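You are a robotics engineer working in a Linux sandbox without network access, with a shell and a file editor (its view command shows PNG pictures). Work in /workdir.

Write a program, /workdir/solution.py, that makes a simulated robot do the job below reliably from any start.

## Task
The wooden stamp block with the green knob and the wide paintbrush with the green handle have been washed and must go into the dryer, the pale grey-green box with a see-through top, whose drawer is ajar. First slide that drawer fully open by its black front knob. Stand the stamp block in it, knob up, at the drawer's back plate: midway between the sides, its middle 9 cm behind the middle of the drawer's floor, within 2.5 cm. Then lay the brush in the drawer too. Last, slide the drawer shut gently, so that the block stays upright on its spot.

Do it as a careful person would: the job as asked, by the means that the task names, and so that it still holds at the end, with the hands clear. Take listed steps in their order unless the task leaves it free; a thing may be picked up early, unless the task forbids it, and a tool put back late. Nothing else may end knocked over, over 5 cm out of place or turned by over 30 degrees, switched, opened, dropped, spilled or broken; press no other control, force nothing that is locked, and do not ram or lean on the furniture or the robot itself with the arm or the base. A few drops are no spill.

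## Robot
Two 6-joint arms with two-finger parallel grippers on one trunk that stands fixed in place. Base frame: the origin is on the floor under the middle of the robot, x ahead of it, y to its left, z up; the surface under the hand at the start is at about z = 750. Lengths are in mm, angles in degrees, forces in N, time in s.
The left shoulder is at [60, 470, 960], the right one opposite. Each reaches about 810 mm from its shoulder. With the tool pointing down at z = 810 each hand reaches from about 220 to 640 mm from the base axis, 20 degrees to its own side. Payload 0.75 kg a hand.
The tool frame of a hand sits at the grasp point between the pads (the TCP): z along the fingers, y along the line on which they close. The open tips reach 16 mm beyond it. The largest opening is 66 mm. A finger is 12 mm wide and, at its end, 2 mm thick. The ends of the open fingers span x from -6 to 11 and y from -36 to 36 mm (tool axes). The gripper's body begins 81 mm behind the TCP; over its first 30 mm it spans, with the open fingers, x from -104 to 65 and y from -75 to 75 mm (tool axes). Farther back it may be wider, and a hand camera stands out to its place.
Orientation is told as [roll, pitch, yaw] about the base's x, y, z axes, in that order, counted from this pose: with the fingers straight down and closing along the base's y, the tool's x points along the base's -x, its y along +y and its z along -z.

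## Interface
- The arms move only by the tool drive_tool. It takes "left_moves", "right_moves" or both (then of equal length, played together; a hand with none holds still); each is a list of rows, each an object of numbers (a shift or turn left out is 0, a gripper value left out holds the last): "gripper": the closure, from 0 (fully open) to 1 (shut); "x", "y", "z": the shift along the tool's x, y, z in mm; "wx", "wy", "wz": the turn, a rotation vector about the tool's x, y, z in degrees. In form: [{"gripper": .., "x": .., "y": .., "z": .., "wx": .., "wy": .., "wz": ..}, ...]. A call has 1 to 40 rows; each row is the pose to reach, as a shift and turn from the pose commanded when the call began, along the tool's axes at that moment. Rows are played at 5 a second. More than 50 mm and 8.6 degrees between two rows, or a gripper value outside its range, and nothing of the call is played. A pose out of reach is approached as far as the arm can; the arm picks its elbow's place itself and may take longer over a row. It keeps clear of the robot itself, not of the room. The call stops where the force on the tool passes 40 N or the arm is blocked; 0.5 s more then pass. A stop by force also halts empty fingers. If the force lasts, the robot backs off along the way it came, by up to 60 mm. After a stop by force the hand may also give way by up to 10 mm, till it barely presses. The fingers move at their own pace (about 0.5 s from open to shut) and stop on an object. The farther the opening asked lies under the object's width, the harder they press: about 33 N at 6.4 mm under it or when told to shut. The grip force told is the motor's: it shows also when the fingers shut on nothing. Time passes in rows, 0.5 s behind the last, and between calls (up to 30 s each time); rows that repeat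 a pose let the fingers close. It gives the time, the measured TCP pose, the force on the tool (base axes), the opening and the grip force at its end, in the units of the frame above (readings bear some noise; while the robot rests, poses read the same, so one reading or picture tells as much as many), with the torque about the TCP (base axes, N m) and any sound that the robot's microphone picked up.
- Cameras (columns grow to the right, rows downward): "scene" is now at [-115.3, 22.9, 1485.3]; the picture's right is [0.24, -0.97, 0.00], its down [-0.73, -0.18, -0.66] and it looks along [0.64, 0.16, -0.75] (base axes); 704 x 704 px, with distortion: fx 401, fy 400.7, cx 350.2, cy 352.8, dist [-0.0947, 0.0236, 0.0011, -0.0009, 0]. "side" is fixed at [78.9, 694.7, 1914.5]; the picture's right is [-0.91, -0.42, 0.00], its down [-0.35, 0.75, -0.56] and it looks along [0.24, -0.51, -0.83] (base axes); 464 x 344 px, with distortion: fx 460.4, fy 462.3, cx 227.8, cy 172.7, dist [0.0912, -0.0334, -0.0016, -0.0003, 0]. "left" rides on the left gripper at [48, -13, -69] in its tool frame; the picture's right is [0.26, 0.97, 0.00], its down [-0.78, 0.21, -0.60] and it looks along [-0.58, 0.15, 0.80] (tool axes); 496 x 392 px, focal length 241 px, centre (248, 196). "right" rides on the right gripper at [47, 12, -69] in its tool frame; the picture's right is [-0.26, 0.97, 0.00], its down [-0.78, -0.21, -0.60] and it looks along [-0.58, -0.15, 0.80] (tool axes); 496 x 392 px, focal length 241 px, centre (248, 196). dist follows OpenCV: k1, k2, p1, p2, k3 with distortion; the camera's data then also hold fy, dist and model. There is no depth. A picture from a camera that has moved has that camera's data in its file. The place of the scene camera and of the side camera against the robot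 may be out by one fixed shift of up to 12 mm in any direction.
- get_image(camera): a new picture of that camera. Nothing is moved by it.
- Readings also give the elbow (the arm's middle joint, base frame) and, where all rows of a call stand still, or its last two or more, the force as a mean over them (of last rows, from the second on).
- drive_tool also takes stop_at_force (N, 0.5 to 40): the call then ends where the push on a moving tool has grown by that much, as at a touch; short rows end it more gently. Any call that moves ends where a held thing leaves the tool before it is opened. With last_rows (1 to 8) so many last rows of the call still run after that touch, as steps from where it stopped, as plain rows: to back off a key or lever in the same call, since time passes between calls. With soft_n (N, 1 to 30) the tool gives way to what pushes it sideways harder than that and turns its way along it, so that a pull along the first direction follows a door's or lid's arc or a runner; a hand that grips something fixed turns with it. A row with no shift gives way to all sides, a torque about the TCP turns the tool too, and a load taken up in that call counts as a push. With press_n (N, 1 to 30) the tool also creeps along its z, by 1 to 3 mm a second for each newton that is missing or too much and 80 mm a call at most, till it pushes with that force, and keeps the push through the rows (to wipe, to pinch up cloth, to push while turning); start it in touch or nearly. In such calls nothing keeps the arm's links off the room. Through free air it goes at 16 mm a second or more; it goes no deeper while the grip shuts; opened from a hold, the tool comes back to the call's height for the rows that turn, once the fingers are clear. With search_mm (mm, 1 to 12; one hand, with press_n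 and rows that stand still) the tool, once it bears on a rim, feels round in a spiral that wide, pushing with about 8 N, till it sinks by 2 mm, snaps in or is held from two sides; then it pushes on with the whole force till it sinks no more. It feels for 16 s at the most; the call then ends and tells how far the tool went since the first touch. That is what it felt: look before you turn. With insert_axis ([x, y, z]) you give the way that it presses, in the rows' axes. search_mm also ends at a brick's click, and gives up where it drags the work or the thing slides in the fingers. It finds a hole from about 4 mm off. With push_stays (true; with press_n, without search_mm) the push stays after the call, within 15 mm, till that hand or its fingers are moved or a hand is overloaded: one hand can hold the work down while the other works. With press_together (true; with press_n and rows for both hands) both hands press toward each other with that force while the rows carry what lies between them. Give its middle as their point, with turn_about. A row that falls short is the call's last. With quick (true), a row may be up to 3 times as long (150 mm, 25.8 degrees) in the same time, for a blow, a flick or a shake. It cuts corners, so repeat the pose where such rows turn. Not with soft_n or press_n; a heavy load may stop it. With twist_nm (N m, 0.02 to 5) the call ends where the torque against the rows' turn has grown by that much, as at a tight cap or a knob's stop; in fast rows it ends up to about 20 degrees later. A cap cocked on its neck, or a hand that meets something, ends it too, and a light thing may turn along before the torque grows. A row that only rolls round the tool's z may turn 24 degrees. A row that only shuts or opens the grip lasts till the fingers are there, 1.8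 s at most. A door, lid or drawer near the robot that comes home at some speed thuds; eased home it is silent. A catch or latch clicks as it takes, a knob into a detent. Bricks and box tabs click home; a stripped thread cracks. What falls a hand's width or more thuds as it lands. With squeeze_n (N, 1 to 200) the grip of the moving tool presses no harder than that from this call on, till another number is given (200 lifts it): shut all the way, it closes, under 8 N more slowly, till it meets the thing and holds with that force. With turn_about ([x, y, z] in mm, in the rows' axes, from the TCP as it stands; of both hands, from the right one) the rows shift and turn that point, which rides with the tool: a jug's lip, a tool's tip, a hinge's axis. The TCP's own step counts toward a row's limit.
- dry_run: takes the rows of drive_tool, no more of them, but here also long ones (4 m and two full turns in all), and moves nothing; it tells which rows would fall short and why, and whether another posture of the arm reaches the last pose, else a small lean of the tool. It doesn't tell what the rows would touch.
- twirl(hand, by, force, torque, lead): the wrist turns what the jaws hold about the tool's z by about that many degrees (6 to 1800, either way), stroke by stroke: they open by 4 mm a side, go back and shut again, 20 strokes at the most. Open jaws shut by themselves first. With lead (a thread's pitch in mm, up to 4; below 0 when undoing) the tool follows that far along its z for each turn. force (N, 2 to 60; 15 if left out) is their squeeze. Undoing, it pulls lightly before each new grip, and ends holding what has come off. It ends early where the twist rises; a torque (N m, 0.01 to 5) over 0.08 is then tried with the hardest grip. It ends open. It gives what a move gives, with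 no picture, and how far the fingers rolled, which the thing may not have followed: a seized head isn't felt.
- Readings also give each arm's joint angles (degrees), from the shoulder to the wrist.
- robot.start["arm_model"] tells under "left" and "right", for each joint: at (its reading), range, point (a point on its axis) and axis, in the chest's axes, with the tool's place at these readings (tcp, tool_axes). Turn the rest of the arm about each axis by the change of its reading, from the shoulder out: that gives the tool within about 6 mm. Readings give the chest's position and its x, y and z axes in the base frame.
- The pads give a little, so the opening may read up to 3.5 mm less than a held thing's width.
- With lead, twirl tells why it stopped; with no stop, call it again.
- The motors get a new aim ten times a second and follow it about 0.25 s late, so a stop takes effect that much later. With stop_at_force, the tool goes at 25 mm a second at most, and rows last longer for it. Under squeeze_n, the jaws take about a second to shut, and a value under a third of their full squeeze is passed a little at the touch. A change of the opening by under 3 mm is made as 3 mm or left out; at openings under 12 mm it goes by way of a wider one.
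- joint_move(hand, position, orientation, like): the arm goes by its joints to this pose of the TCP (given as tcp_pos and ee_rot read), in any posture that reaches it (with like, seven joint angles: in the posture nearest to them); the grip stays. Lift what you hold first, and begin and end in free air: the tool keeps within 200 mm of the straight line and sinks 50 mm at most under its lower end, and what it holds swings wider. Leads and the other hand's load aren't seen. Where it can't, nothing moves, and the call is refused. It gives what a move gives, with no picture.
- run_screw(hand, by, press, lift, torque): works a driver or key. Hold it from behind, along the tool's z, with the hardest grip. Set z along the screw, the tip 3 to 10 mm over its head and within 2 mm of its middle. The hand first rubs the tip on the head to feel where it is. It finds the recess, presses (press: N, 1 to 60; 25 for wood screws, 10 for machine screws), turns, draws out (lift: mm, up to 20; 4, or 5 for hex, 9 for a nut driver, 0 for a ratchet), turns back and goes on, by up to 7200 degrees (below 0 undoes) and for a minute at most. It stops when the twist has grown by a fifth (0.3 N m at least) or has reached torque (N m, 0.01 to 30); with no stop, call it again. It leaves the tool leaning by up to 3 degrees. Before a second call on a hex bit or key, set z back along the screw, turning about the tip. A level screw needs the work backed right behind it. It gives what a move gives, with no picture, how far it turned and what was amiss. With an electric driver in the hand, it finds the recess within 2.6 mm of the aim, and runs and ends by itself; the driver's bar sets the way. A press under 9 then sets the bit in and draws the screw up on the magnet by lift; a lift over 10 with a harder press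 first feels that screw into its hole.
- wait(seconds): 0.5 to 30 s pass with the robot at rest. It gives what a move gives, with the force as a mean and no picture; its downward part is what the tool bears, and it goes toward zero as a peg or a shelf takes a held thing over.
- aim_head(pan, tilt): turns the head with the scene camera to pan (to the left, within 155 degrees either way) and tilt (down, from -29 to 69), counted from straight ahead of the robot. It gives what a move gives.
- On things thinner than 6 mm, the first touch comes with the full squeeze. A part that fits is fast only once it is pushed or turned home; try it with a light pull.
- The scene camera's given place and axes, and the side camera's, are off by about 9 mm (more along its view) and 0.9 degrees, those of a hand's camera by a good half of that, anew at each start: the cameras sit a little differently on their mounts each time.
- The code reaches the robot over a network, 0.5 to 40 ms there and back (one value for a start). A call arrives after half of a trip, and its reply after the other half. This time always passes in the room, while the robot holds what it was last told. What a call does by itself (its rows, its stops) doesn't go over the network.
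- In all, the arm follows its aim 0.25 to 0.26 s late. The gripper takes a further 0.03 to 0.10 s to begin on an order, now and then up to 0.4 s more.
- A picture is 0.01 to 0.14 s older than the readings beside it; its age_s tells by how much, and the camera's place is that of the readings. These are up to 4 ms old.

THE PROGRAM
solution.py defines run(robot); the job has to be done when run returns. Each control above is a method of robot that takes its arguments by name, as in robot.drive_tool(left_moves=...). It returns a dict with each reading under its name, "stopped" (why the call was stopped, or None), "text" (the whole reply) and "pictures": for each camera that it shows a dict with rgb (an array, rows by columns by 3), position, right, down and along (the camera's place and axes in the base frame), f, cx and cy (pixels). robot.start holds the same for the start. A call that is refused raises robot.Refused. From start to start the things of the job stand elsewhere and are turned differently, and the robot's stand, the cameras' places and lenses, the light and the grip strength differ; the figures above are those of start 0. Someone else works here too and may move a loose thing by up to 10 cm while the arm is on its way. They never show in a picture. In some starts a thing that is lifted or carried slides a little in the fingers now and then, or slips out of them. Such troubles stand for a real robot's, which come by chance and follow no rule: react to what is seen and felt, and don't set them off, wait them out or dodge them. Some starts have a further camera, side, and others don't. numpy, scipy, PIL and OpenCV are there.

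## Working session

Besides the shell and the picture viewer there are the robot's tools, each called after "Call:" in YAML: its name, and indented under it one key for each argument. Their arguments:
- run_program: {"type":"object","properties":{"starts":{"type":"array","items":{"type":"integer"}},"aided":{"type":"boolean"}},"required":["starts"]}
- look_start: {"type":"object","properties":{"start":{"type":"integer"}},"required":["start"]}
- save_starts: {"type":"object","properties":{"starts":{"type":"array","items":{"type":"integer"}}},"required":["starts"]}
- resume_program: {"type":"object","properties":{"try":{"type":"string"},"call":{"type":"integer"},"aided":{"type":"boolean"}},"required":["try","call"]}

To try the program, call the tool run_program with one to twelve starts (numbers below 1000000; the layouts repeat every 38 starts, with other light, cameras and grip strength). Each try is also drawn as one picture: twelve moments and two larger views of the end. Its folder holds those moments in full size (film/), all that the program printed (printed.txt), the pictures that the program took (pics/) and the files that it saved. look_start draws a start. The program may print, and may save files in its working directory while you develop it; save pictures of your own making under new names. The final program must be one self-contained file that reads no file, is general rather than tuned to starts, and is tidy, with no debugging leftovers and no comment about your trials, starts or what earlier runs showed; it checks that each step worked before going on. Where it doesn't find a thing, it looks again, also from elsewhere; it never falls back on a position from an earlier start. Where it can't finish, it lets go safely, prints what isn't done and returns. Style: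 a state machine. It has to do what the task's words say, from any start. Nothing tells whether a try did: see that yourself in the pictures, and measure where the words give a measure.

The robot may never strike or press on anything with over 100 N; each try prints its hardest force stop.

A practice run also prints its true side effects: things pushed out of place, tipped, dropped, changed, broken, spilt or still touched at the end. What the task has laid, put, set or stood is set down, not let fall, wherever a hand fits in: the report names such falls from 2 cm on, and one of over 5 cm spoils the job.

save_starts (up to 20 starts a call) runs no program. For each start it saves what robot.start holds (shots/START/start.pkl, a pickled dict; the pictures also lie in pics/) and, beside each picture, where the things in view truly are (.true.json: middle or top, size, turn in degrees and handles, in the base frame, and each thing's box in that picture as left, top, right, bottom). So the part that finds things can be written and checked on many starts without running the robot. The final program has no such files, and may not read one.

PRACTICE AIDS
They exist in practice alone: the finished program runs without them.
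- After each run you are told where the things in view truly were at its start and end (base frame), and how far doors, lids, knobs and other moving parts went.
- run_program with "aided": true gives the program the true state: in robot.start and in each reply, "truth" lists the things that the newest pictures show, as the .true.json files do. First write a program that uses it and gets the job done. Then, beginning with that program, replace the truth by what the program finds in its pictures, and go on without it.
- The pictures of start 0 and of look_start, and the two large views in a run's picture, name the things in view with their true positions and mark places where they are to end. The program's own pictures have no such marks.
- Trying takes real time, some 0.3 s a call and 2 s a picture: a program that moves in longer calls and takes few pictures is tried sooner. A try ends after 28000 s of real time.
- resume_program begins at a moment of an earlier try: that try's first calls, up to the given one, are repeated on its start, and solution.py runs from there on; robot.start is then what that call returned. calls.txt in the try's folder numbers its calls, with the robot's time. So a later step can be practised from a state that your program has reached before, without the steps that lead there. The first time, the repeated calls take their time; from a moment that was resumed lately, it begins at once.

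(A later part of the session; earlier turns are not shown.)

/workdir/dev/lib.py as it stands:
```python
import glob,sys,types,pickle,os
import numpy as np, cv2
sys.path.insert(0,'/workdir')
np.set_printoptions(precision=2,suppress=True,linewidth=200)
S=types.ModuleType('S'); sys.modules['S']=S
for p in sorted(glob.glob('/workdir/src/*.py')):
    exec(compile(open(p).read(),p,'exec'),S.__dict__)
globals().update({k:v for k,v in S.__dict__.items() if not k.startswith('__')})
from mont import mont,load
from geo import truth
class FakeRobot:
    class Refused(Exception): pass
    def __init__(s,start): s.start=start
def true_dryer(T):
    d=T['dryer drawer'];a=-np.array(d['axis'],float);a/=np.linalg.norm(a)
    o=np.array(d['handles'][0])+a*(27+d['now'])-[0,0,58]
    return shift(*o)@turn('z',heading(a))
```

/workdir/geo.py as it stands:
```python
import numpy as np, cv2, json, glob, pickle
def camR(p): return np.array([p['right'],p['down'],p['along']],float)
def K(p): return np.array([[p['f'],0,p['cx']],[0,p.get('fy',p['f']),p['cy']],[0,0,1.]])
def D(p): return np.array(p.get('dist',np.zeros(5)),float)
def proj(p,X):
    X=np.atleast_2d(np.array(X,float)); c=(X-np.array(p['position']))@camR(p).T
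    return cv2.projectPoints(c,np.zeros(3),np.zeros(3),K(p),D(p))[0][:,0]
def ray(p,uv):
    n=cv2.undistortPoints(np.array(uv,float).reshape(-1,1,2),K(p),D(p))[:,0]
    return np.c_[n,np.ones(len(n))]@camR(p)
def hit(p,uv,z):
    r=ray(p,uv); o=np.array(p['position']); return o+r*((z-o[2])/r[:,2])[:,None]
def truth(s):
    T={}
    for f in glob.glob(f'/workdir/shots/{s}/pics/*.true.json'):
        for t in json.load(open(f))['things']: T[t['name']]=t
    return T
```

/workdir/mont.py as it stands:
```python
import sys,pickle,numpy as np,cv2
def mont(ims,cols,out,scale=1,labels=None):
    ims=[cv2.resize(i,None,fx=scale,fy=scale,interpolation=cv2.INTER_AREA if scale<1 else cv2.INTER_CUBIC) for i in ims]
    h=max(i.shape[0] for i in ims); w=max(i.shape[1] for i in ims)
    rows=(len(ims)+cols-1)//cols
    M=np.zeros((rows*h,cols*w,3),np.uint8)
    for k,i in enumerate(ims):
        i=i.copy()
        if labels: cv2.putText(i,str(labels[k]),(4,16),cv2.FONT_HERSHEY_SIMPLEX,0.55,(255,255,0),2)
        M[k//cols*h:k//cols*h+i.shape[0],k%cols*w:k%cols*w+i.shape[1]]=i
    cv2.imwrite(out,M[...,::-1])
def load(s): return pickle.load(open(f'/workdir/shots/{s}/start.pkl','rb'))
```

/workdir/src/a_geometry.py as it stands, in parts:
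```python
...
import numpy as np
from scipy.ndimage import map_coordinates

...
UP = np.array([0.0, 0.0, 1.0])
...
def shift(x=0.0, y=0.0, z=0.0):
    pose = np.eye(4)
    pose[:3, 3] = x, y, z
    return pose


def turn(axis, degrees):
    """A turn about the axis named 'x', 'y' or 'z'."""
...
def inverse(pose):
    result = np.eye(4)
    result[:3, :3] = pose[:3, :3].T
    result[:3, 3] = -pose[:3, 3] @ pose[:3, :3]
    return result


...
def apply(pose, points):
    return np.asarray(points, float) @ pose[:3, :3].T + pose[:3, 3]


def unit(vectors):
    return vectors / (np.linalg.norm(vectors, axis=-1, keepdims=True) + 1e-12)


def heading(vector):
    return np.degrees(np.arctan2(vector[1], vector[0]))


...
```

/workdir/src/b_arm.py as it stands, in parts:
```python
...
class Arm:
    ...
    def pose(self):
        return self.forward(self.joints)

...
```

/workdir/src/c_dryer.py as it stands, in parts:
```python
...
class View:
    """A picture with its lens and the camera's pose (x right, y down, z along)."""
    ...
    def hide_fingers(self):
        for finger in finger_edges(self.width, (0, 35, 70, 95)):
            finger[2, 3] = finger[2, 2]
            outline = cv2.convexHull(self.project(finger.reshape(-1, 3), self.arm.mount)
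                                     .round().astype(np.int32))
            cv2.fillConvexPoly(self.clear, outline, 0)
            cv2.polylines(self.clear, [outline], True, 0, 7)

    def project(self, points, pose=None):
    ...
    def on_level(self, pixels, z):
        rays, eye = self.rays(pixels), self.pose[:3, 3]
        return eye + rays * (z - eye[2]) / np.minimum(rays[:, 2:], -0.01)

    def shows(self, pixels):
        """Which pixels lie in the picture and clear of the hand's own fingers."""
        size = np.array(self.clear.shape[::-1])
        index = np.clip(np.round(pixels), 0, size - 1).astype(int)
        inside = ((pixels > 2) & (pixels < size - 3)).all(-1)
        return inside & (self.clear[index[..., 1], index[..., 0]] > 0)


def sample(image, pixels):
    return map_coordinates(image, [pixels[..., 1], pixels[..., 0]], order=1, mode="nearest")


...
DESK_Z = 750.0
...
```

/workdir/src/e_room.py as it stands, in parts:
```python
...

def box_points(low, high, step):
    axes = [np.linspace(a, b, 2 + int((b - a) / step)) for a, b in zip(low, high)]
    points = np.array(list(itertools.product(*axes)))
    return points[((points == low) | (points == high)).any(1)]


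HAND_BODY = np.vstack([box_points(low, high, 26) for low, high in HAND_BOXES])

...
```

View /workdir/v/a.png

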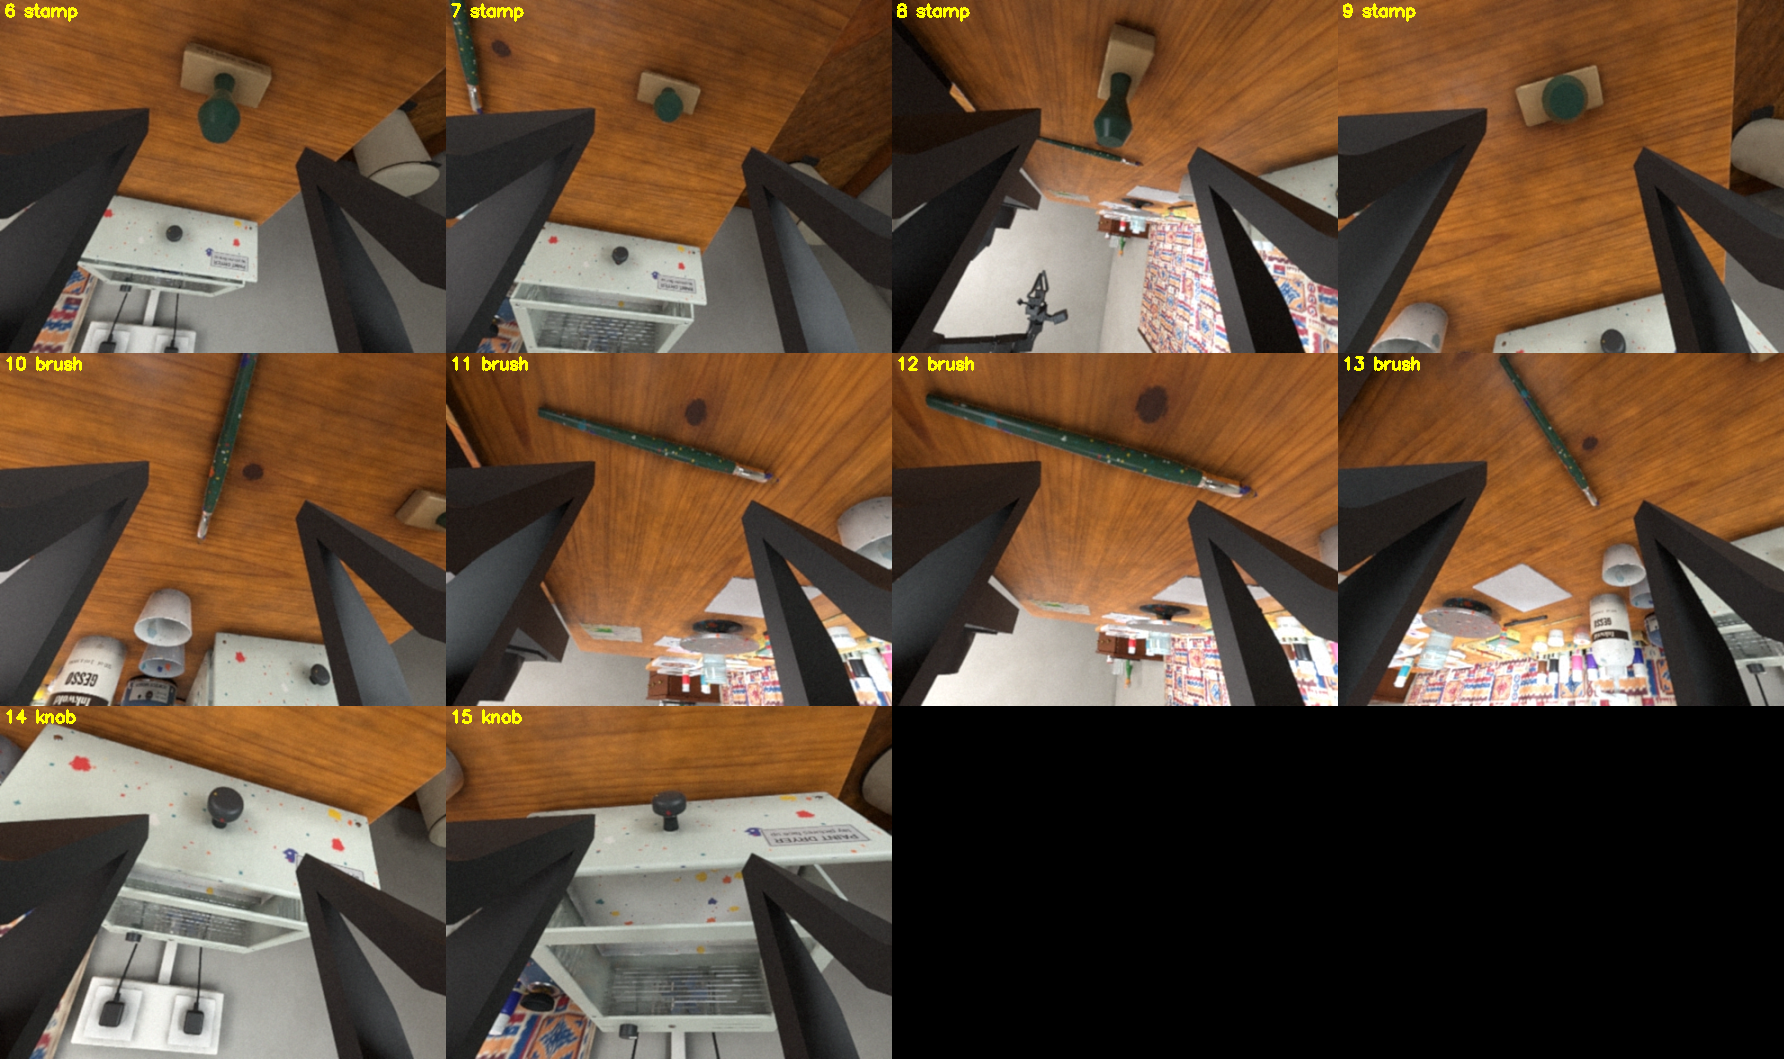

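```bash
cd /workdir/dev; cat >> lib.py <<'EOF'
def mkview(e):
    v=View(e['pic']); v.pose=e['pose']; v.tag=e['tag']; v.truth=e['truth']
    if e['side']:
        v.arm=types.SimpleNamespace(side=e['side'],mount=e['mount']); v.width=e['width']; v.read=e['read']; v.hide_fingers()
    return v
def logviews(run):
    G=pickle.load(open(f'/workdir/runs/{run}/log.pkl','rb')); return G,[mkview(e) for e in G['views']]
def plane(v,o,ax,ay,xr,yr,k=6):
    X,Y=np.meshgrid(np.arange(*xr,1/k),np.arange(*yr,1/k)); P=np.array(o)+X[...,None]*ax+Y[...,None]*np.array(ay)
    q=v.project(P).astype(np.float32); im=cv2.remap(v.rgb,q[...,0],q[...,1],cv2.INTER_CUBIC)
    im=np.clip(im*1.5,0,255).astype(np.uint8)
    for x in range(int(np.ceil(xr[0]/10)*10),xr[1],10): im[::4,int((x-xr[0])*k)]=(255,255,0) if x==0 else (255,255,255)
    for y in range(int(np.ceil(yr[0]/10)*10),yr[1],10): im[int((y-yr[0])*k),::4]=(255,255,0) if y==0 else (255,255,255)
    return im[::-1].copy()
EOF
cat > s5.py <<'EOF'
from lib import *
G,V=logviews('005_start0'); M=G['M']
st=apply(M,[325,196,750]); br=apply(M,[318,2,756])
ims=[]
for i in (8,6):
    d=unit((st-V[i].pose[:3,3])*(1,1,0)); ims.append(plane(V[i],st,np.cross(d,UP),UP,(-40,40),(-15,85)))
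ims.append(plane(V[9],st+(0,0,18),M[:3,0],M[:3,1],(-40,40),(-50,50)))
a=np.hstack(ims)
ax=(M@turn('z',-2))[:3,0]
b=[plane(V[i],br,ax,np.cross(UP,ax),(-120,120),(-20,20)) for i in (12,11)]
cv2.imwrite('/workdir/v/a.png',np.vstack([a]+b)[...,::-1])
EOF
python3 s5.py
```

```text
(no output)
```

View /workdir/v/a.png

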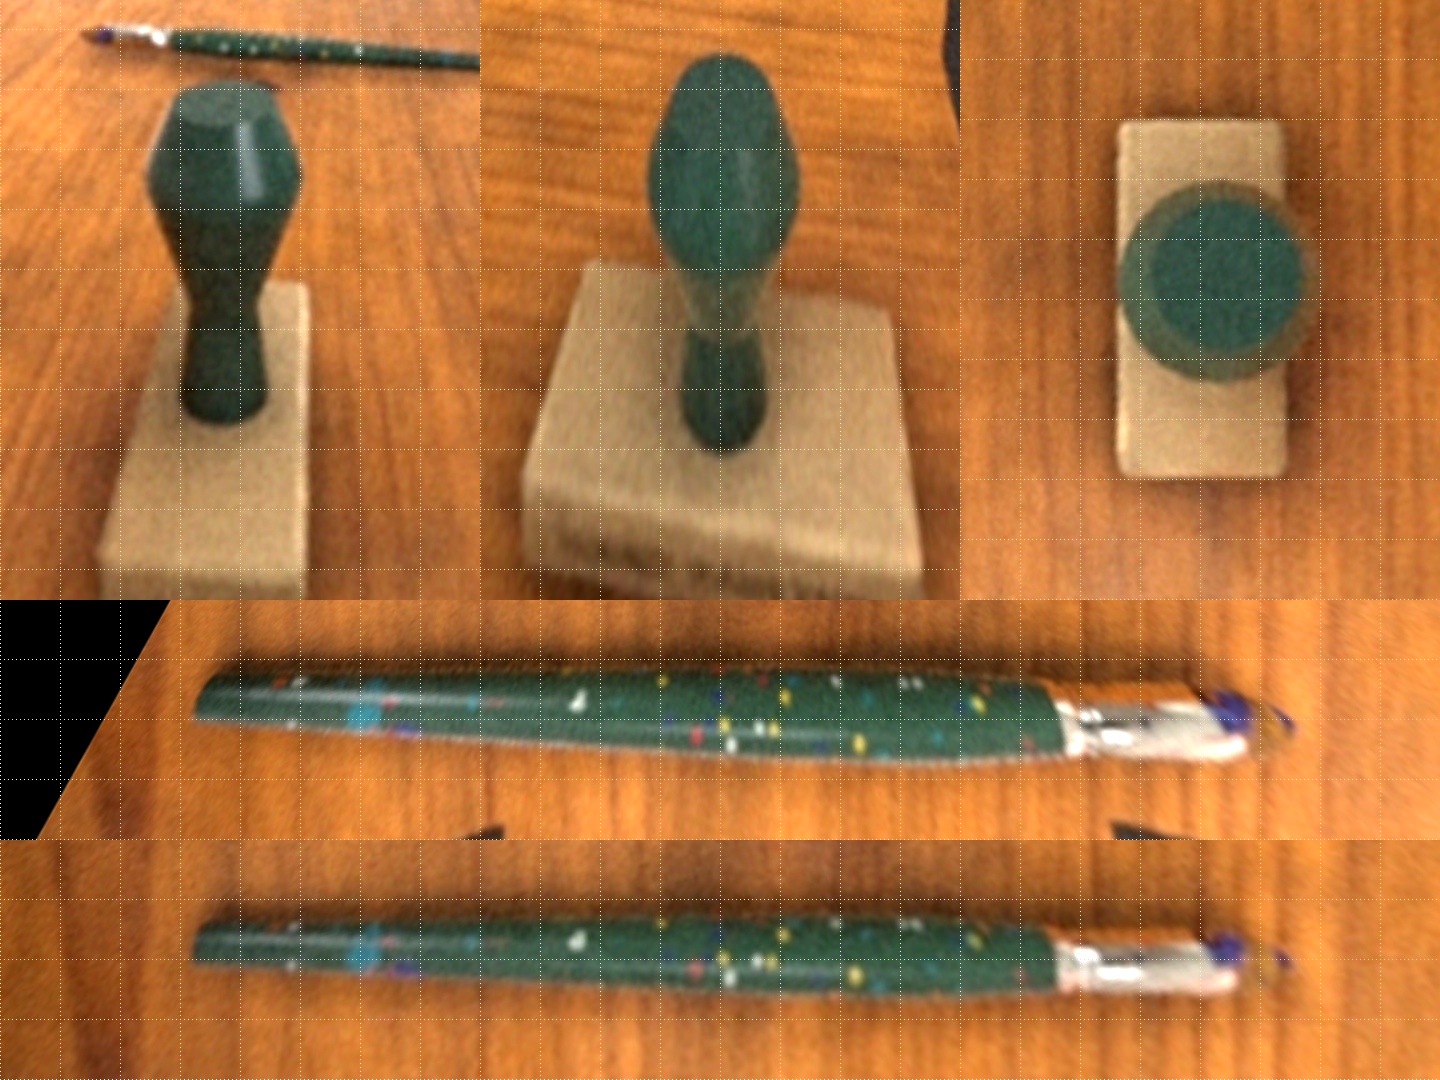

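```bash
cd /workdir && sed -i 's/^from scipy.ndimage import map_coordinates/from scipy.ndimage import map_coordinates\nfrom scipy.optimize import minimize/' src/a_geometry.py && cat > src/d_things.py <<'EOF'
# ---------------------------------------------------------------- the stamp and the brush
# A thing's frame lies where it is gripped, with z along its green part.

@dataclass(eq=False)
class Shape:
    name: str
    rings: tuple   # the green part as (z, radius)
    boxes: tuple   # the whole thing as (low, high)
    rests: tuple   # its poses at rest on a level at the origin, the proper one first
    width: float   # where it is gripped

    def __post_init__(self):
        around = np.radians(np.arange(0, 360, 18))
        self.ring_points = np.array([[(r * np.cos(a), r * np.sin(a), z) for a in around]
                                     for z, r in self.rings])
        self.points = np.vstack([box_points(low, high, 15) for low, high in self.boxes])


def box_points(low, high, step):
    axes = [np.linspace(a, b, 2 + int((b - a) / step)) for a, b in zip(low, high)]
    points = np.array(list(itertools.product(*axes)))
    return points[((points == low) | (points == high)).any(1)]


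STAMP_GRIP_HEIGHT = 55.5
STAMP = Shape("stamp", rings=((-36.5, 7), (-21.5, 5.8), (0, 12.5), (10.5, 8)),
              boxes=(((-14, -30, -STAMP_GRIP_HEIGHT), (14, 30, -36.5)),
                     ((-11, -11, -36.5), (11, 11, 10.5))),
              rests=(shift(z=STAMP_GRIP_HEIGHT), shift(z=12.5) @ turn("y", 92.4),
                     shift(z=11.3) @ turn("y", 116) @ turn("z", 90)), width=25)
BRUSH = Shape("brush", rings=((-108, 3), (-45, 4.9), (8, 6), (35, 5)),
              boxes=(((-5, -5, -108), (5, 5, 76)),),
              rests=(shift(z=5.8) @ turn("y", 88.6),), width=12)


def green_mask(view):
    red, green, blue = np.moveaxis(view.smooth + 6, 2, 0)
    mask = (green > (1.12 if view.arm else 0.95) * red) & (green > blue) & (red < 110)
    mask &= green > 0.55 * (red + blue)
    return cv2.morphologyEx(mask.astype(np.uint8), cv2.MORPH_CLOSE, np.ones((3, 3))) * view.clear


def silhouette(view, shape, pose):
    """The green part drawn into a window of the picture: the window and its cover, 0 to 1."""
    pixels = view.project(apply(pose, shape.ring_points))
    size = np.array(view.clear.shape[::-1])
    low = np.clip(pixels.min((0, 1)) - 7, 0, size - 1).astype(int)
    high = np.clip(pixels.max((0, 1)) + 8, low + 1, size).astype(int)
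    cover = np.zeros((high - low)[::-1] * 2, np.uint8)
    for pair in zip(pixels, pixels[1:]):
        corners = ((np.vstack(pair) - low + 0.25) * 32).astype(np.int32)
        cv2.fillConvexPoly(cover, cv2.convexHull(corners), 255, cv2.LINE_AA, 4)
    cover = cv2.resize(cover, tuple((high - low).tolist()), interpolation=cv2.INTER_AREA)
    return np.s_[low[1]:high[1], low[0]:high[0]], cover / 255


def fit_green(view, mask, shape, pose_of, steps):
    """Moves pose_of(x) till the green part covers the green pixels; gives the pose and a grade."""
    worth = (2.0 * mask - 1) * view.clear

    def loss(x):
        window, cover = silhouette(view, shape, pose_of(x))
        return -(cover * worth[window]).sum()

    simplex = np.vstack([np.zeros(len(steps)), np.diag(steps)])
    pose = pose_of(minimize(loss, simplex[0], method="Nelder-Mead",
                            options={"initial_simplex": simplex, "xatol": 0.15, "fatol": 1}).x)
    window, cover = silhouette(view, shape, pose)
    away = cv2.distanceTransform((cover < 0.5).astype(np.uint8), cv2.DIST_L2, 3)
    inside, around = (part & (view.clear[window] > 0) for part in (away == 0, abs(away - 3) < 1.6))
    shown = view.shows(view.project(apply(pose, shape.ring_points))).mean()
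    if shown < 0.45 or not inside.any() or not around.any():
        return pose, 0.0
    return pose, mask[window][inside].mean() - 1.5 * mask[window][around].mean()


def spot_things(view, shape, level_at):
    """All poses at rest that a picture suggests for a thing, as (grade, pose), the best first.

    level_at(point) gives the height of what lies under a point, or None outside the work area.
    """
    mask, found = green_mask(view), []
    count, labels = cv2.connectedComponents(cv2.dilate(mask, np.ones((5, 5))))
    for label, rest in itertools.product(range(1, count), shape.rests):
        pixels = np.argwhere((labels == label) & (mask > 0))[:, ::-1]
        middle = apply(rest, shape.ring_points.mean((0, 1)))
        level = level_at(view.on_level(pixels.mean(0), DESK_Z + middle[2])[0])
        if level is None or len(pixels) < 15:
            continue
        points = view.on_level(pixels, level + middle[2])[:, :2]
        centre = points.mean(0)
        spread, axes = np.linalg.eigh(np.cov(points.T))
        if not 0.05 < np.sqrt(spread[1]) / np.ptp(shape.ring_points[..., 2]) < 1.5:
            continue
        standing = rest[2, 2] > 0.9
        for yaw in heading(axes[:, 1]) + np.array([0] if standing else [0, 180]):
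            start = shift(*centre, level) @ turn("z", yaw)
            pose, grade = fit_green(
                view, mask, shape,
                lambda x: start @ shift(*x[:2]) @ turn("z", x[2:].sum()) @ shift(-middle[0]) @ rest,
                (6, 3) if standing else (8, 3, 4))
            found.append((grade + 0.05 * standing, pose))
    return sorted(found, key=lambda entry: -entry[0])


def turn_block(view, pose):
    """Turns a standing stamp's pose till its block's outline lies on a change of colour."""
    corners = box_points(*STAMP.boxes[0], np.inf)
    hidden = cv2.dilate(green_mask(view), np.ones((9, 9))) | (1 - view.clear)

    def contrast(yaw):
        outline = cv2.convexHull(view.project(apply(pose @ turn("z", yaw), corners))
                                 .astype(np.float32))[:, 0]
        sides = np.roll(outline, -1, 0) - outline
        pixels = outline + sides * np.linspace(0.1, 0.9, 12)[:, None, None]
        across = 2.5 * unit(sides)[:, ::-1] * (-1, 1)
        steps = [np.log((sample(colour, pixels + across) + 15) / (sample(colour, pixels - across) + 15))
                 for colour in np.moveaxis(view.smooth, 2, 0)]
        weights = np.linalg.norm(sides, axis=1) * (sample(hidden, pixels) == 0)
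        change = np.abs(steps[2] - steps[0]) + 0.3 * np.abs(steps[1])
        return (change * weights).sum() / (weights.sum() + 1)

    return pose @ turn("z", max(np.arange(-90, 90, 1.5), key=contrast))
EOF
python3 - <<'EOF'
p='/workdir/src/e_room.py'
s=open(p).read()
i=s.index("def box_points"); j=s.index("HAND_BODY =")
s=s[:i].rstrip('\n')+'\n'+s[j:]
open(p,'w').write(s)
EOF
cd dev; cat > s6.py <<'EOF'
from lib import *
import time
G,V=logviews('005_start0'); M=G['M']
st=apply(M,[325,196,805.5]); br=apply(M@shift(318,2,756)@turn('z',-2),[20,0,0])
lv=lambda p: 750 if np.hypot(*p[:2])<800 else None
for i,v in enumerate(V):
    t=time.time(); o=f'{i} {v.tag:6}'
    for sh,tr in((STAMP,st),(BRUSH,br)):
        f=spot_things(v,sh,lv)
        if f:
            g,p=f[0]
            if sh is STAMP and p[2,2]>.9: p=turn_block(v,p)
            o+=f" | {sh.name} {g:.2f} {(p[:3,3]-tr).round(1)} yaw {heading(p[:3,2] if p[2,2]<.9 else p[:3,0])-heading(M[:3,0]):.1f} up {p[2,2]:.1f} next {[round(float(x[0]),2) for x in f[1:3]]}"
    print(o,'%.1fs'%(time.time()-t))
EOF
python3 s6.py
```

```text
0 park   | stamp 0.75 [ 29.1  10.8 -44.2] yaw 23.2 up -0.4 next [0.71, 0.62] | brush 0.39 [24.7 -0.3 -0.2] yaw -2.8 up 0.0 next [0.38, 0.33] 0.3s
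1 tour   0.0s
2 tour   | stamp 0.05 [ -23. -118.   -0.] yaw -160.9 up 1.0 next [0.0, 0.0] | brush 0.00 [-86.5   7.3  -0.2] yaw 174.1 up 0.0 next [0.0] 0.1s
3 tour   | stamp 0.30 [  26.7 -194.8  -43. ] yaw -4.1 up -0.0 next [0.3, 0.3] | brush 0.51 [-18.4   2.1  -0.2] yaw -7.7 up 0.0 next [0.0] 0.1s
4 tour   0.0s
5 tour   0.0s
6 stamp  | stamp 0.79 [ 2.6  0.1 -0. ] yaw 174.3 up 1.0 next [0.32, 0.31] | brush 0.11 [ 31.3 200.3  -0.2] yaw -172.2 up 0.0 next [-0.02] 0.3s
7 stamp  | stamp 0.79 [ 1.  -0.2 -0. ] yaw 179.4 up 1.0 next [0.68, 0.66] | brush 0.82 [-74.    3.6  -0.2] yaw 176.1 up 0.0 next [0.67, 0.05] 0.3s
8 stamp  | stamp 0.33 [  4.1 -89.2 -44.2] yaw -112.9 up -0.4 next [0.3, 0.29] | brush 0.21 [ 6.9 69.1 -0.2] yaw -81.5 up 0.0 next [0.2, 0.0] 0.4s
9 stamp  | stamp 0.72 [ 1.1 -0.1 -0. ] yaw 180.2 up 1.0 next [0.59, 0.57] | brush 0.03 [ 12.5 202.   -0.2] yaw -169.4 up 0.0 next [-0.07] 0.2s
10 brush  | stamp 0.33 [  -4.9 -193.3  -43. ] yaw -4.0 up -0.0 next [0.31, 0.29] | brush 0.63 [-3.1  1.  -0.2] yaw -1.2 up 0.0 next [0.6] 0.1s
11 brush  | stamp 0.31 [  -1.2 -194.4  -43. ] yaw -172.7 up -0.0 next [0.31, 0.3] | brush 0.64 [ 1.5 -0.4 -0.2] yaw -2.3 up 0.0 next [0.59, 0.07] 0.3s
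12 brush  | stamp 0.32 [  28.3 -196.4  -43. ] yaw -17.0 up -0.0 next [0.31, 0.3] | brush 0.66 [ 0.6 -0.7 -0.2] yaw -2.5 up 0.0 next [0.56] 0.2s
13 brush  | stamp 0.34 [  23.8 -194.3  -44.2] yaw -13.7 up -0.4 next [0.25, 0.25] | brush 0.53 [ 1.8 -0.8 -0.2] yaw -2.8 up 0.0 next [0.46] 0.1s
14 knob   0.0s
15 knob   0.0s
```

```bash
cd /workdir/dev; cat >> lib.py <<'EOF'
def overlay(v,shape,pose,size=400,mask=None):
    q=v.project(apply(pose,shape.ring_points)); c=(q.reshape(-1,2).min(0)+q.reshape(-1,2).max(0))/2; h=max(np.ptp(q.reshape(-1,2),axis=0).max()*.65,22)+8
    k=size/2/h; A=np.array([[k,0,size/2-k*c[0]],[0,k,size/2-k*c[1]]])
    im=np.clip(cv2.warpAffine(v.rgb,A,(size,size),flags=cv2.INTER_CUBIC)*1.4,0,255).astype(np.uint8)
    m=cv2.warpAffine((green_mask(v) if mask is None else mask).astype(np.uint8),A,(size,size),flags=cv2.INTER_NEAREST)
    cv2.drawContours(im,cv2.findContours(m,cv2.RETR_LIST,cv2.CHAIN_APPROX_NONE)[0],-1,(0,255,0),1)
    s=np.zeros((size,size),np.uint8)
    for pr in zip(q,q[1:]): cv2.fillConvexPoly(s,cv2.convexHull((np.vstack(pr)*k+A[:,2]).round().astype(np.int32)),1)
    cv2.drawContours(im,cv2.findContours(s,cv2.RETR_LIST,cv2.CHAIN_APPROX_NONE)[0],-1,(255,0,255),1)
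    if shape is STAMP:
        b=v.project(apply(pose,box_points(*STAMP.boxes[0],np.inf)))*k+A[:,2]
        cv2.polylines(im,[cv2.convexHull(b.round().astype(np.int32))],True,(0,255,255),1)
    return im
EOF
cat > s7.py <<'EOF'
from lib import *
G,V=logviews('005_start0'); M=G['M']
st=M@shift(325,196,750)@STAMP.rests[0]; br=M@shift(318,2,750)@turn('z',-2)@shift(20)@BRUSH.rests[0]
ims=[overlay(V[i],STAMP,st) for i in (0,6,7,8,9)]+[overlay(V[i],BRUSH,br) for i in (0,10,11,12,13)]
mont(ims,5,'/workdir/v/a.png')
EOF
python3 s7.py
```

```text
(no output)
```

View /workdir/v/a.png

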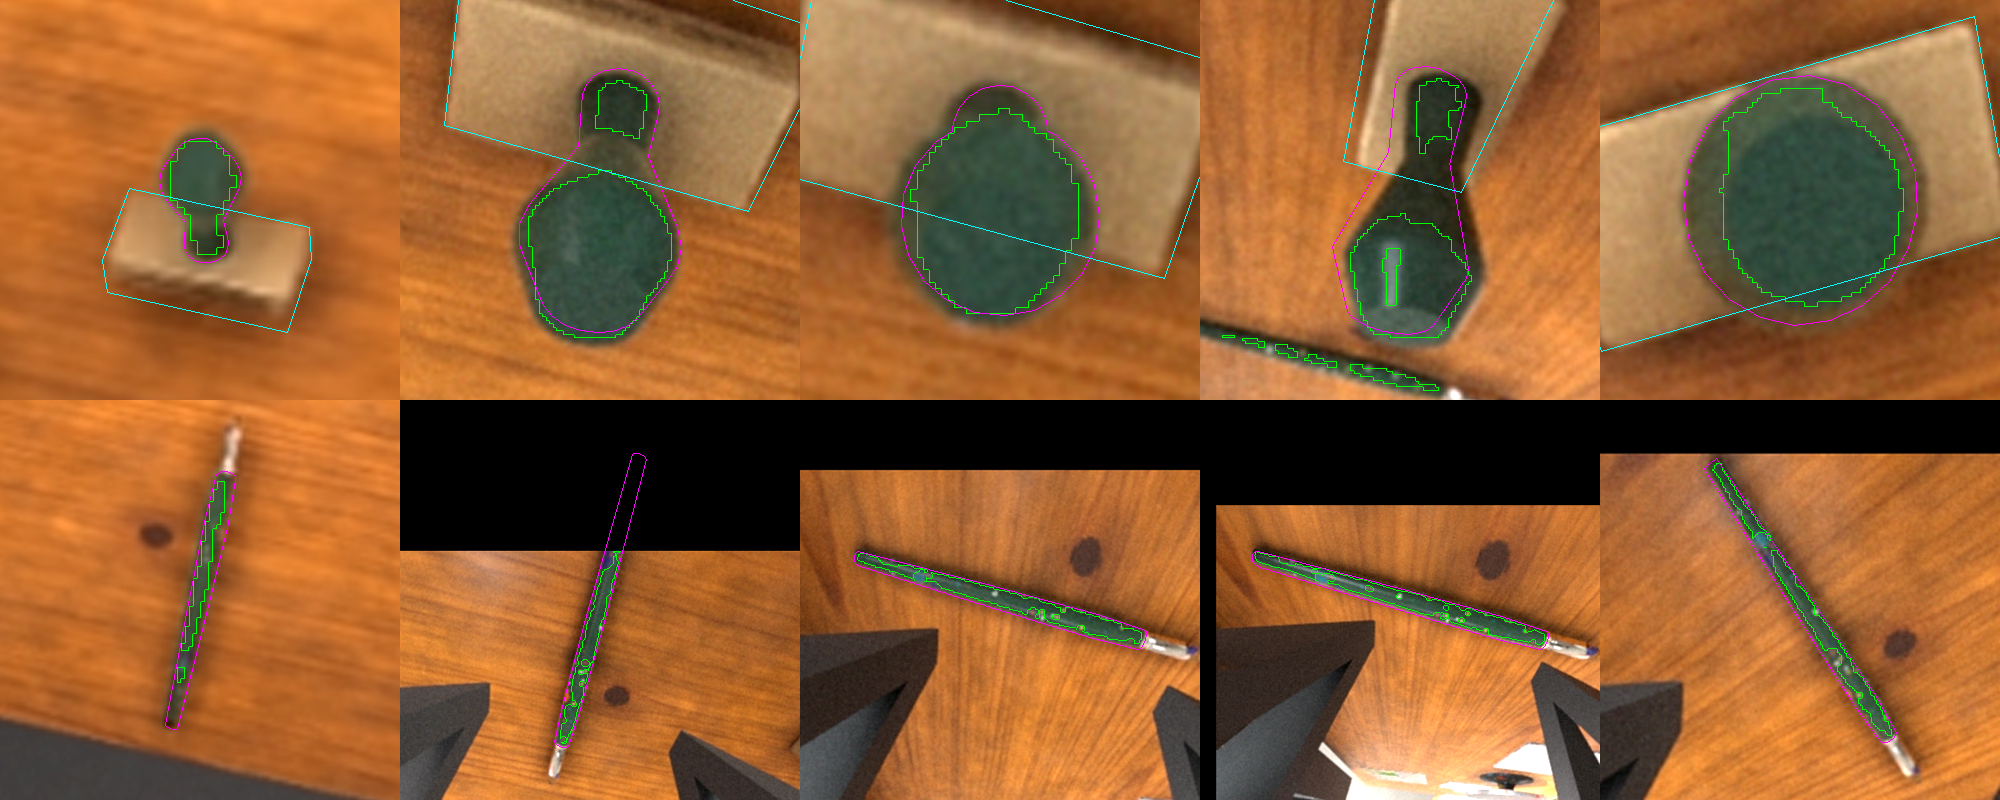

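```bash
cd /workdir && python3 - <<'EOF'
p='src/d_things.py'
s=open(p).read()
i=s.index("def green_mask"); j=s.index("def silhouette")
s=s[:i]+'''def green_mask(view):
    """Plainly green pixels, with the dark ones that adjoin them: rims, necks and specks."""
    red, green, blue = np.moveaxis(view.smooth + 6, 2, 0)
    sure = (green > 1.03 * red) & (green > 0.56 * (red + blue)) & (red < 110) & (view.clear > 0)
    ground = cv2.morphologyEx(cv2.medianBlur(view.rgb[..., 0], 5), cv2.MORPH_CLOSE, np.ones((61, 61)))
    dark = (red < 0.72 * ground) & (green > 0.72 * red) & (green > 1.07 * blue) & (view.clear > 0)
    mask = binary_dilation(sure, iterations=14 if view.arm else 5, mask=dark)
    mask = cv2.morphologyEx(mask.astype(np.uint8), cv2.MORPH_CLOSE, np.ones((5, 5)))
    return binary_fill_holes(mask) * view.clear


'''+s[j:]
open(p,'w').write(s)
p='src/a_geometry.py'
s=open(p).read()
s=s.replace("import map_coordinates","import binary_dilation, binary_fill_holes, map_coordinates")
open(p,'w').write(s)
EOF
cd dev; python3 s6.py; python3 s7.py
```

```text
0 park   | stamp 1.04 [ 0.4 -0.3 -0. ] yaw 172.1 up 1.0 next [0.98, 0.91] | brush 0.77 [-35.3   3.1  -0.2] yaw 177.8 up 0.0 next [0.74, 0.31] 0.5s
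1 tour   0.0s
2 tour   | stamp 0.63 [  29.9 -188.8  -43. ] yaw -8.1 up -0.0 next [0.6, 0.58] | brush 0.93 [-1.2 -0.4 -0.2] yaw -1.8 up 0.0 next [0.0] 0.2s
3 tour   | stamp 0.64 [ -29.7 -181.8  -44.2] yaw -179.1 up -0.4 next [0.57, 0.57] | brush 0.99 [-4.9 -0.5 -0.2] yaw -2.9 up 0.0 next [0.9] 0.2s
4 tour   | stamp 0.05 [ 476.8 -280.    -0. ] yaw 168.6 up 1.0 next [0.0, 0.0] 0.2s
5 tour   0.0s
6 stamp  | stamp 0.68 [ 0.6 -0.4 -0. ] yaw 180.1 up 1.0 next [0.22, 0.21] | brush -0.05 [ 28.4 199.2  -0.2] yaw -172.4 up 0.0 next [-0.18] 0.2s
7 stamp  | stamp 1.02 [ 0.  -0.8 -0. ] yaw 178.8 up 1.0 next [0.51, 0.48] | brush 0.99 [-2.3 -0.8 -0.2] yaw -2.1 up 0.0 next [0.81, 0.02] 0.2s
8 stamp  | stamp 0.68 [ 2.9 -1.6 -0. ] yaw 0.4 up 1.0 next [0.18, 0.15] | brush -0.08 [-2.1 73.1 -0.2] yaw -90.6 up 0.0 next [-0.2] 0.4s
9 stamp  | stamp 1.02 [-0.   0.4 -0. ] yaw 179.7 up 1.0 next [0.16, 0.15] | brush -0.01 [  7.5 186.8  -0.2] yaw 149.4 up 0.0 next [-0.13] 0.2s
10 brush  | stamp 0.46 [  -8.7 -193.4  -43. ] yaw -0.6 up -0.0 next [0.44, 0.43] | brush 0.93 [-2.3  0.4 -0.2] yaw -2.1 up 0.0 next [0.61] 0.3s
11 brush  | stamp 0.43 [  18.4 -192.5  -43. ] yaw -7.4 up -0.0 next [0.43, 0.42] | brush 0.97 [-1.   0.8 -0.2] yaw -2.1 up 0.0 next [0.59, 0.25] 0.3s
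12 brush  | stamp 0.38 [  18.3 -191.6  -43. ] yaw -9.3 up -0.0 next [0.36, 0.36] | brush 0.92 [ 0.5  1.  -0.2] yaw -2.1 up 0.0 next [0.58] 0.2s
13 brush  | stamp 0.48 [ 164.  -588.6  -44.2] yaw -65.7 up -0.4 next [0.44, 0.44] | brush 0.94 [-0.8  0.8 -0.2] yaw -2.2 up 0.0 next [0.72, 0.44] 0.3s
14 knob   0.0s
15 knob   0.0s
```

View /workdir/v/a.png

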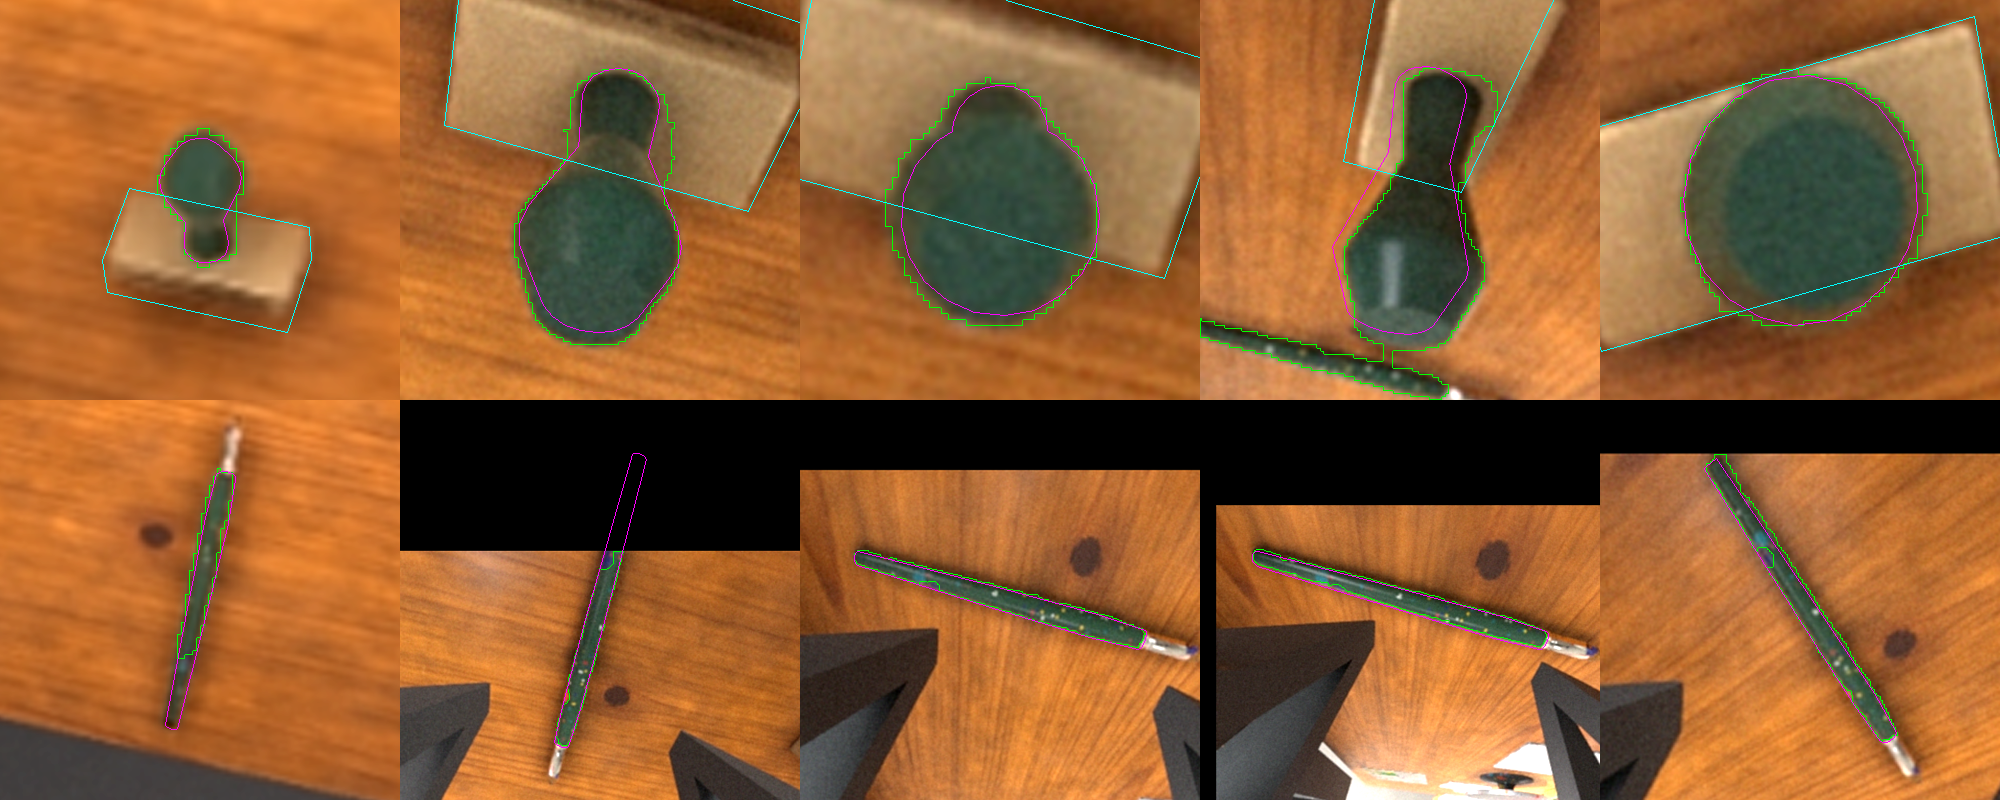

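```bash
cd /workdir && sed -i 's/rings=((-36.5, 7), (-21.5, 5.8), (0, 12.5), (10.5, 8))/rings=((-36.5, 7.3), (-21.5, 6.2), (0, 13), (11, 8.3))/; s/red < 0.72 \* ground/red < 0.67 * ground/' src/d_things.py && cd dev && cat > s8.py <<'EOF'
from lib import *
import time
bad=[];lab=[]
for s in range(38):
    st=load(s);T=truth(s);D=true_dryer(T)
    v=View(st['pictures']['scene'])
    def lv(p):
        u,w,_=apply(inverse(D),p); return 750 if np.hypot(*p[:2])<850 and u<0 and w<200 else None
    o=f'{s:2}'
    for sh,n in((STAMP,'rubber stamp'),(BRUSH,'wide brush')):
        c=np.array(T[n]['centre']); f=spot_things(v,sh,lv)
        mid=lambda p: p[:3,3] if sh is STAMP else apply(p,(0,0,-20))
        near=[g for g,p in f if np.linalg.norm((mid(p)-c)[:2])<75]; far=[g for g,p in f if np.linalg.norm((mid(p)-c)[:2])>=75]
        o+=f" | {sh.name} near {max(near,default=-9):5.2f} far {max(far,default=-9):5.2f} up {f[0][1][2,2] if f else -9:4.1f}"
        if max(near,default=-9)<max(.6,max(far,default=-9)):
            p=shift(*c[:2],750)@turn('z',T[n]['yaw']+(90 if sh is STAMP else 0))@(shift(20) if sh is BRUSH else np.eye(4))@sh.rests[0]
            bad.append(overlay(v,sh,p,260)); lab.append(s); o+=' !'
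    if '!' in o or s<6: print(o)
if bad: mont(bad,7,'/workdir/v/a.png',1,lab)
EOF
python3 s8.py
```

```text
 0 | stamp near  1.02 far  0.47 up  1.0 | brush near  0.75 far  0.30 up  0.0
 1 | stamp near  0.89 far  0.76 up -0.4 | brush near  0.59 far  0.28 up  0.0 !
 2 | stamp near  0.99 far  0.82 up -0.4 | brush near  0.76 far  0.36 up  0.0
 3 | stamp near  0.91 far  0.80 up -0.4 | brush near  0.67 far  0.27 up  0.0
 4 | stamp near  1.01 far  0.78 up  1.0 | brush near  0.48 far  0.34 up  0.0 !
 5 | stamp near  0.98 far  0.81 up -0.4 | brush near  0.25 far  0.39 up  0.0 !
10 | stamp near  0.89 far  0.88 up  1.0 | brush near -9.00 far  0.29 up  0.0 !
12 | stamp near  0.31 far  0.83 up -0.0 ! | brush near  0.71 far  0.29 up  0.0
16 | stamp near  0.88 far  0.80 up -0.4 | brush near -9.00 far  0.29 up  0.0 !
17 | stamp near  0.99 far  0.81 up  1.0 | brush near  0.38 far  0.36 up  0.0 !
23 | stamp near  0.91 far  0.77 up -0.4 | brush near  0.25 far  0.28 up  0.0 !
24 | stamp near  0.97 far  0.77 up  1.0 | brush near  0.35 far  0.33 up  0.0 !
25 | stamp near  0.93 far  0.78 up  1.0 | brush near  0.46 far  0.31 up  0.0 !
26 | stamp near  0.99 far  0.62 up  1.0 | brush near  0.59 far  0.39 up  0.0 !
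30 | stamp near  0.97 far  0.69 up  1.0 | brush near  0.29 far  0.34 up  0.0 !
32 | stamp near  0.99 far  0.76 up  1.0 | brush near  0.59 far  0.29 up  0.0 !
35 | stamp near  0.99 far  0.61 up  1.0 | brush near -9.00 far  0.35 up  0.0 !
37 | stamp near  0.95 far  0.73 up -0.4 | brush near  0.42 far  0.29 up  0.0 !
```

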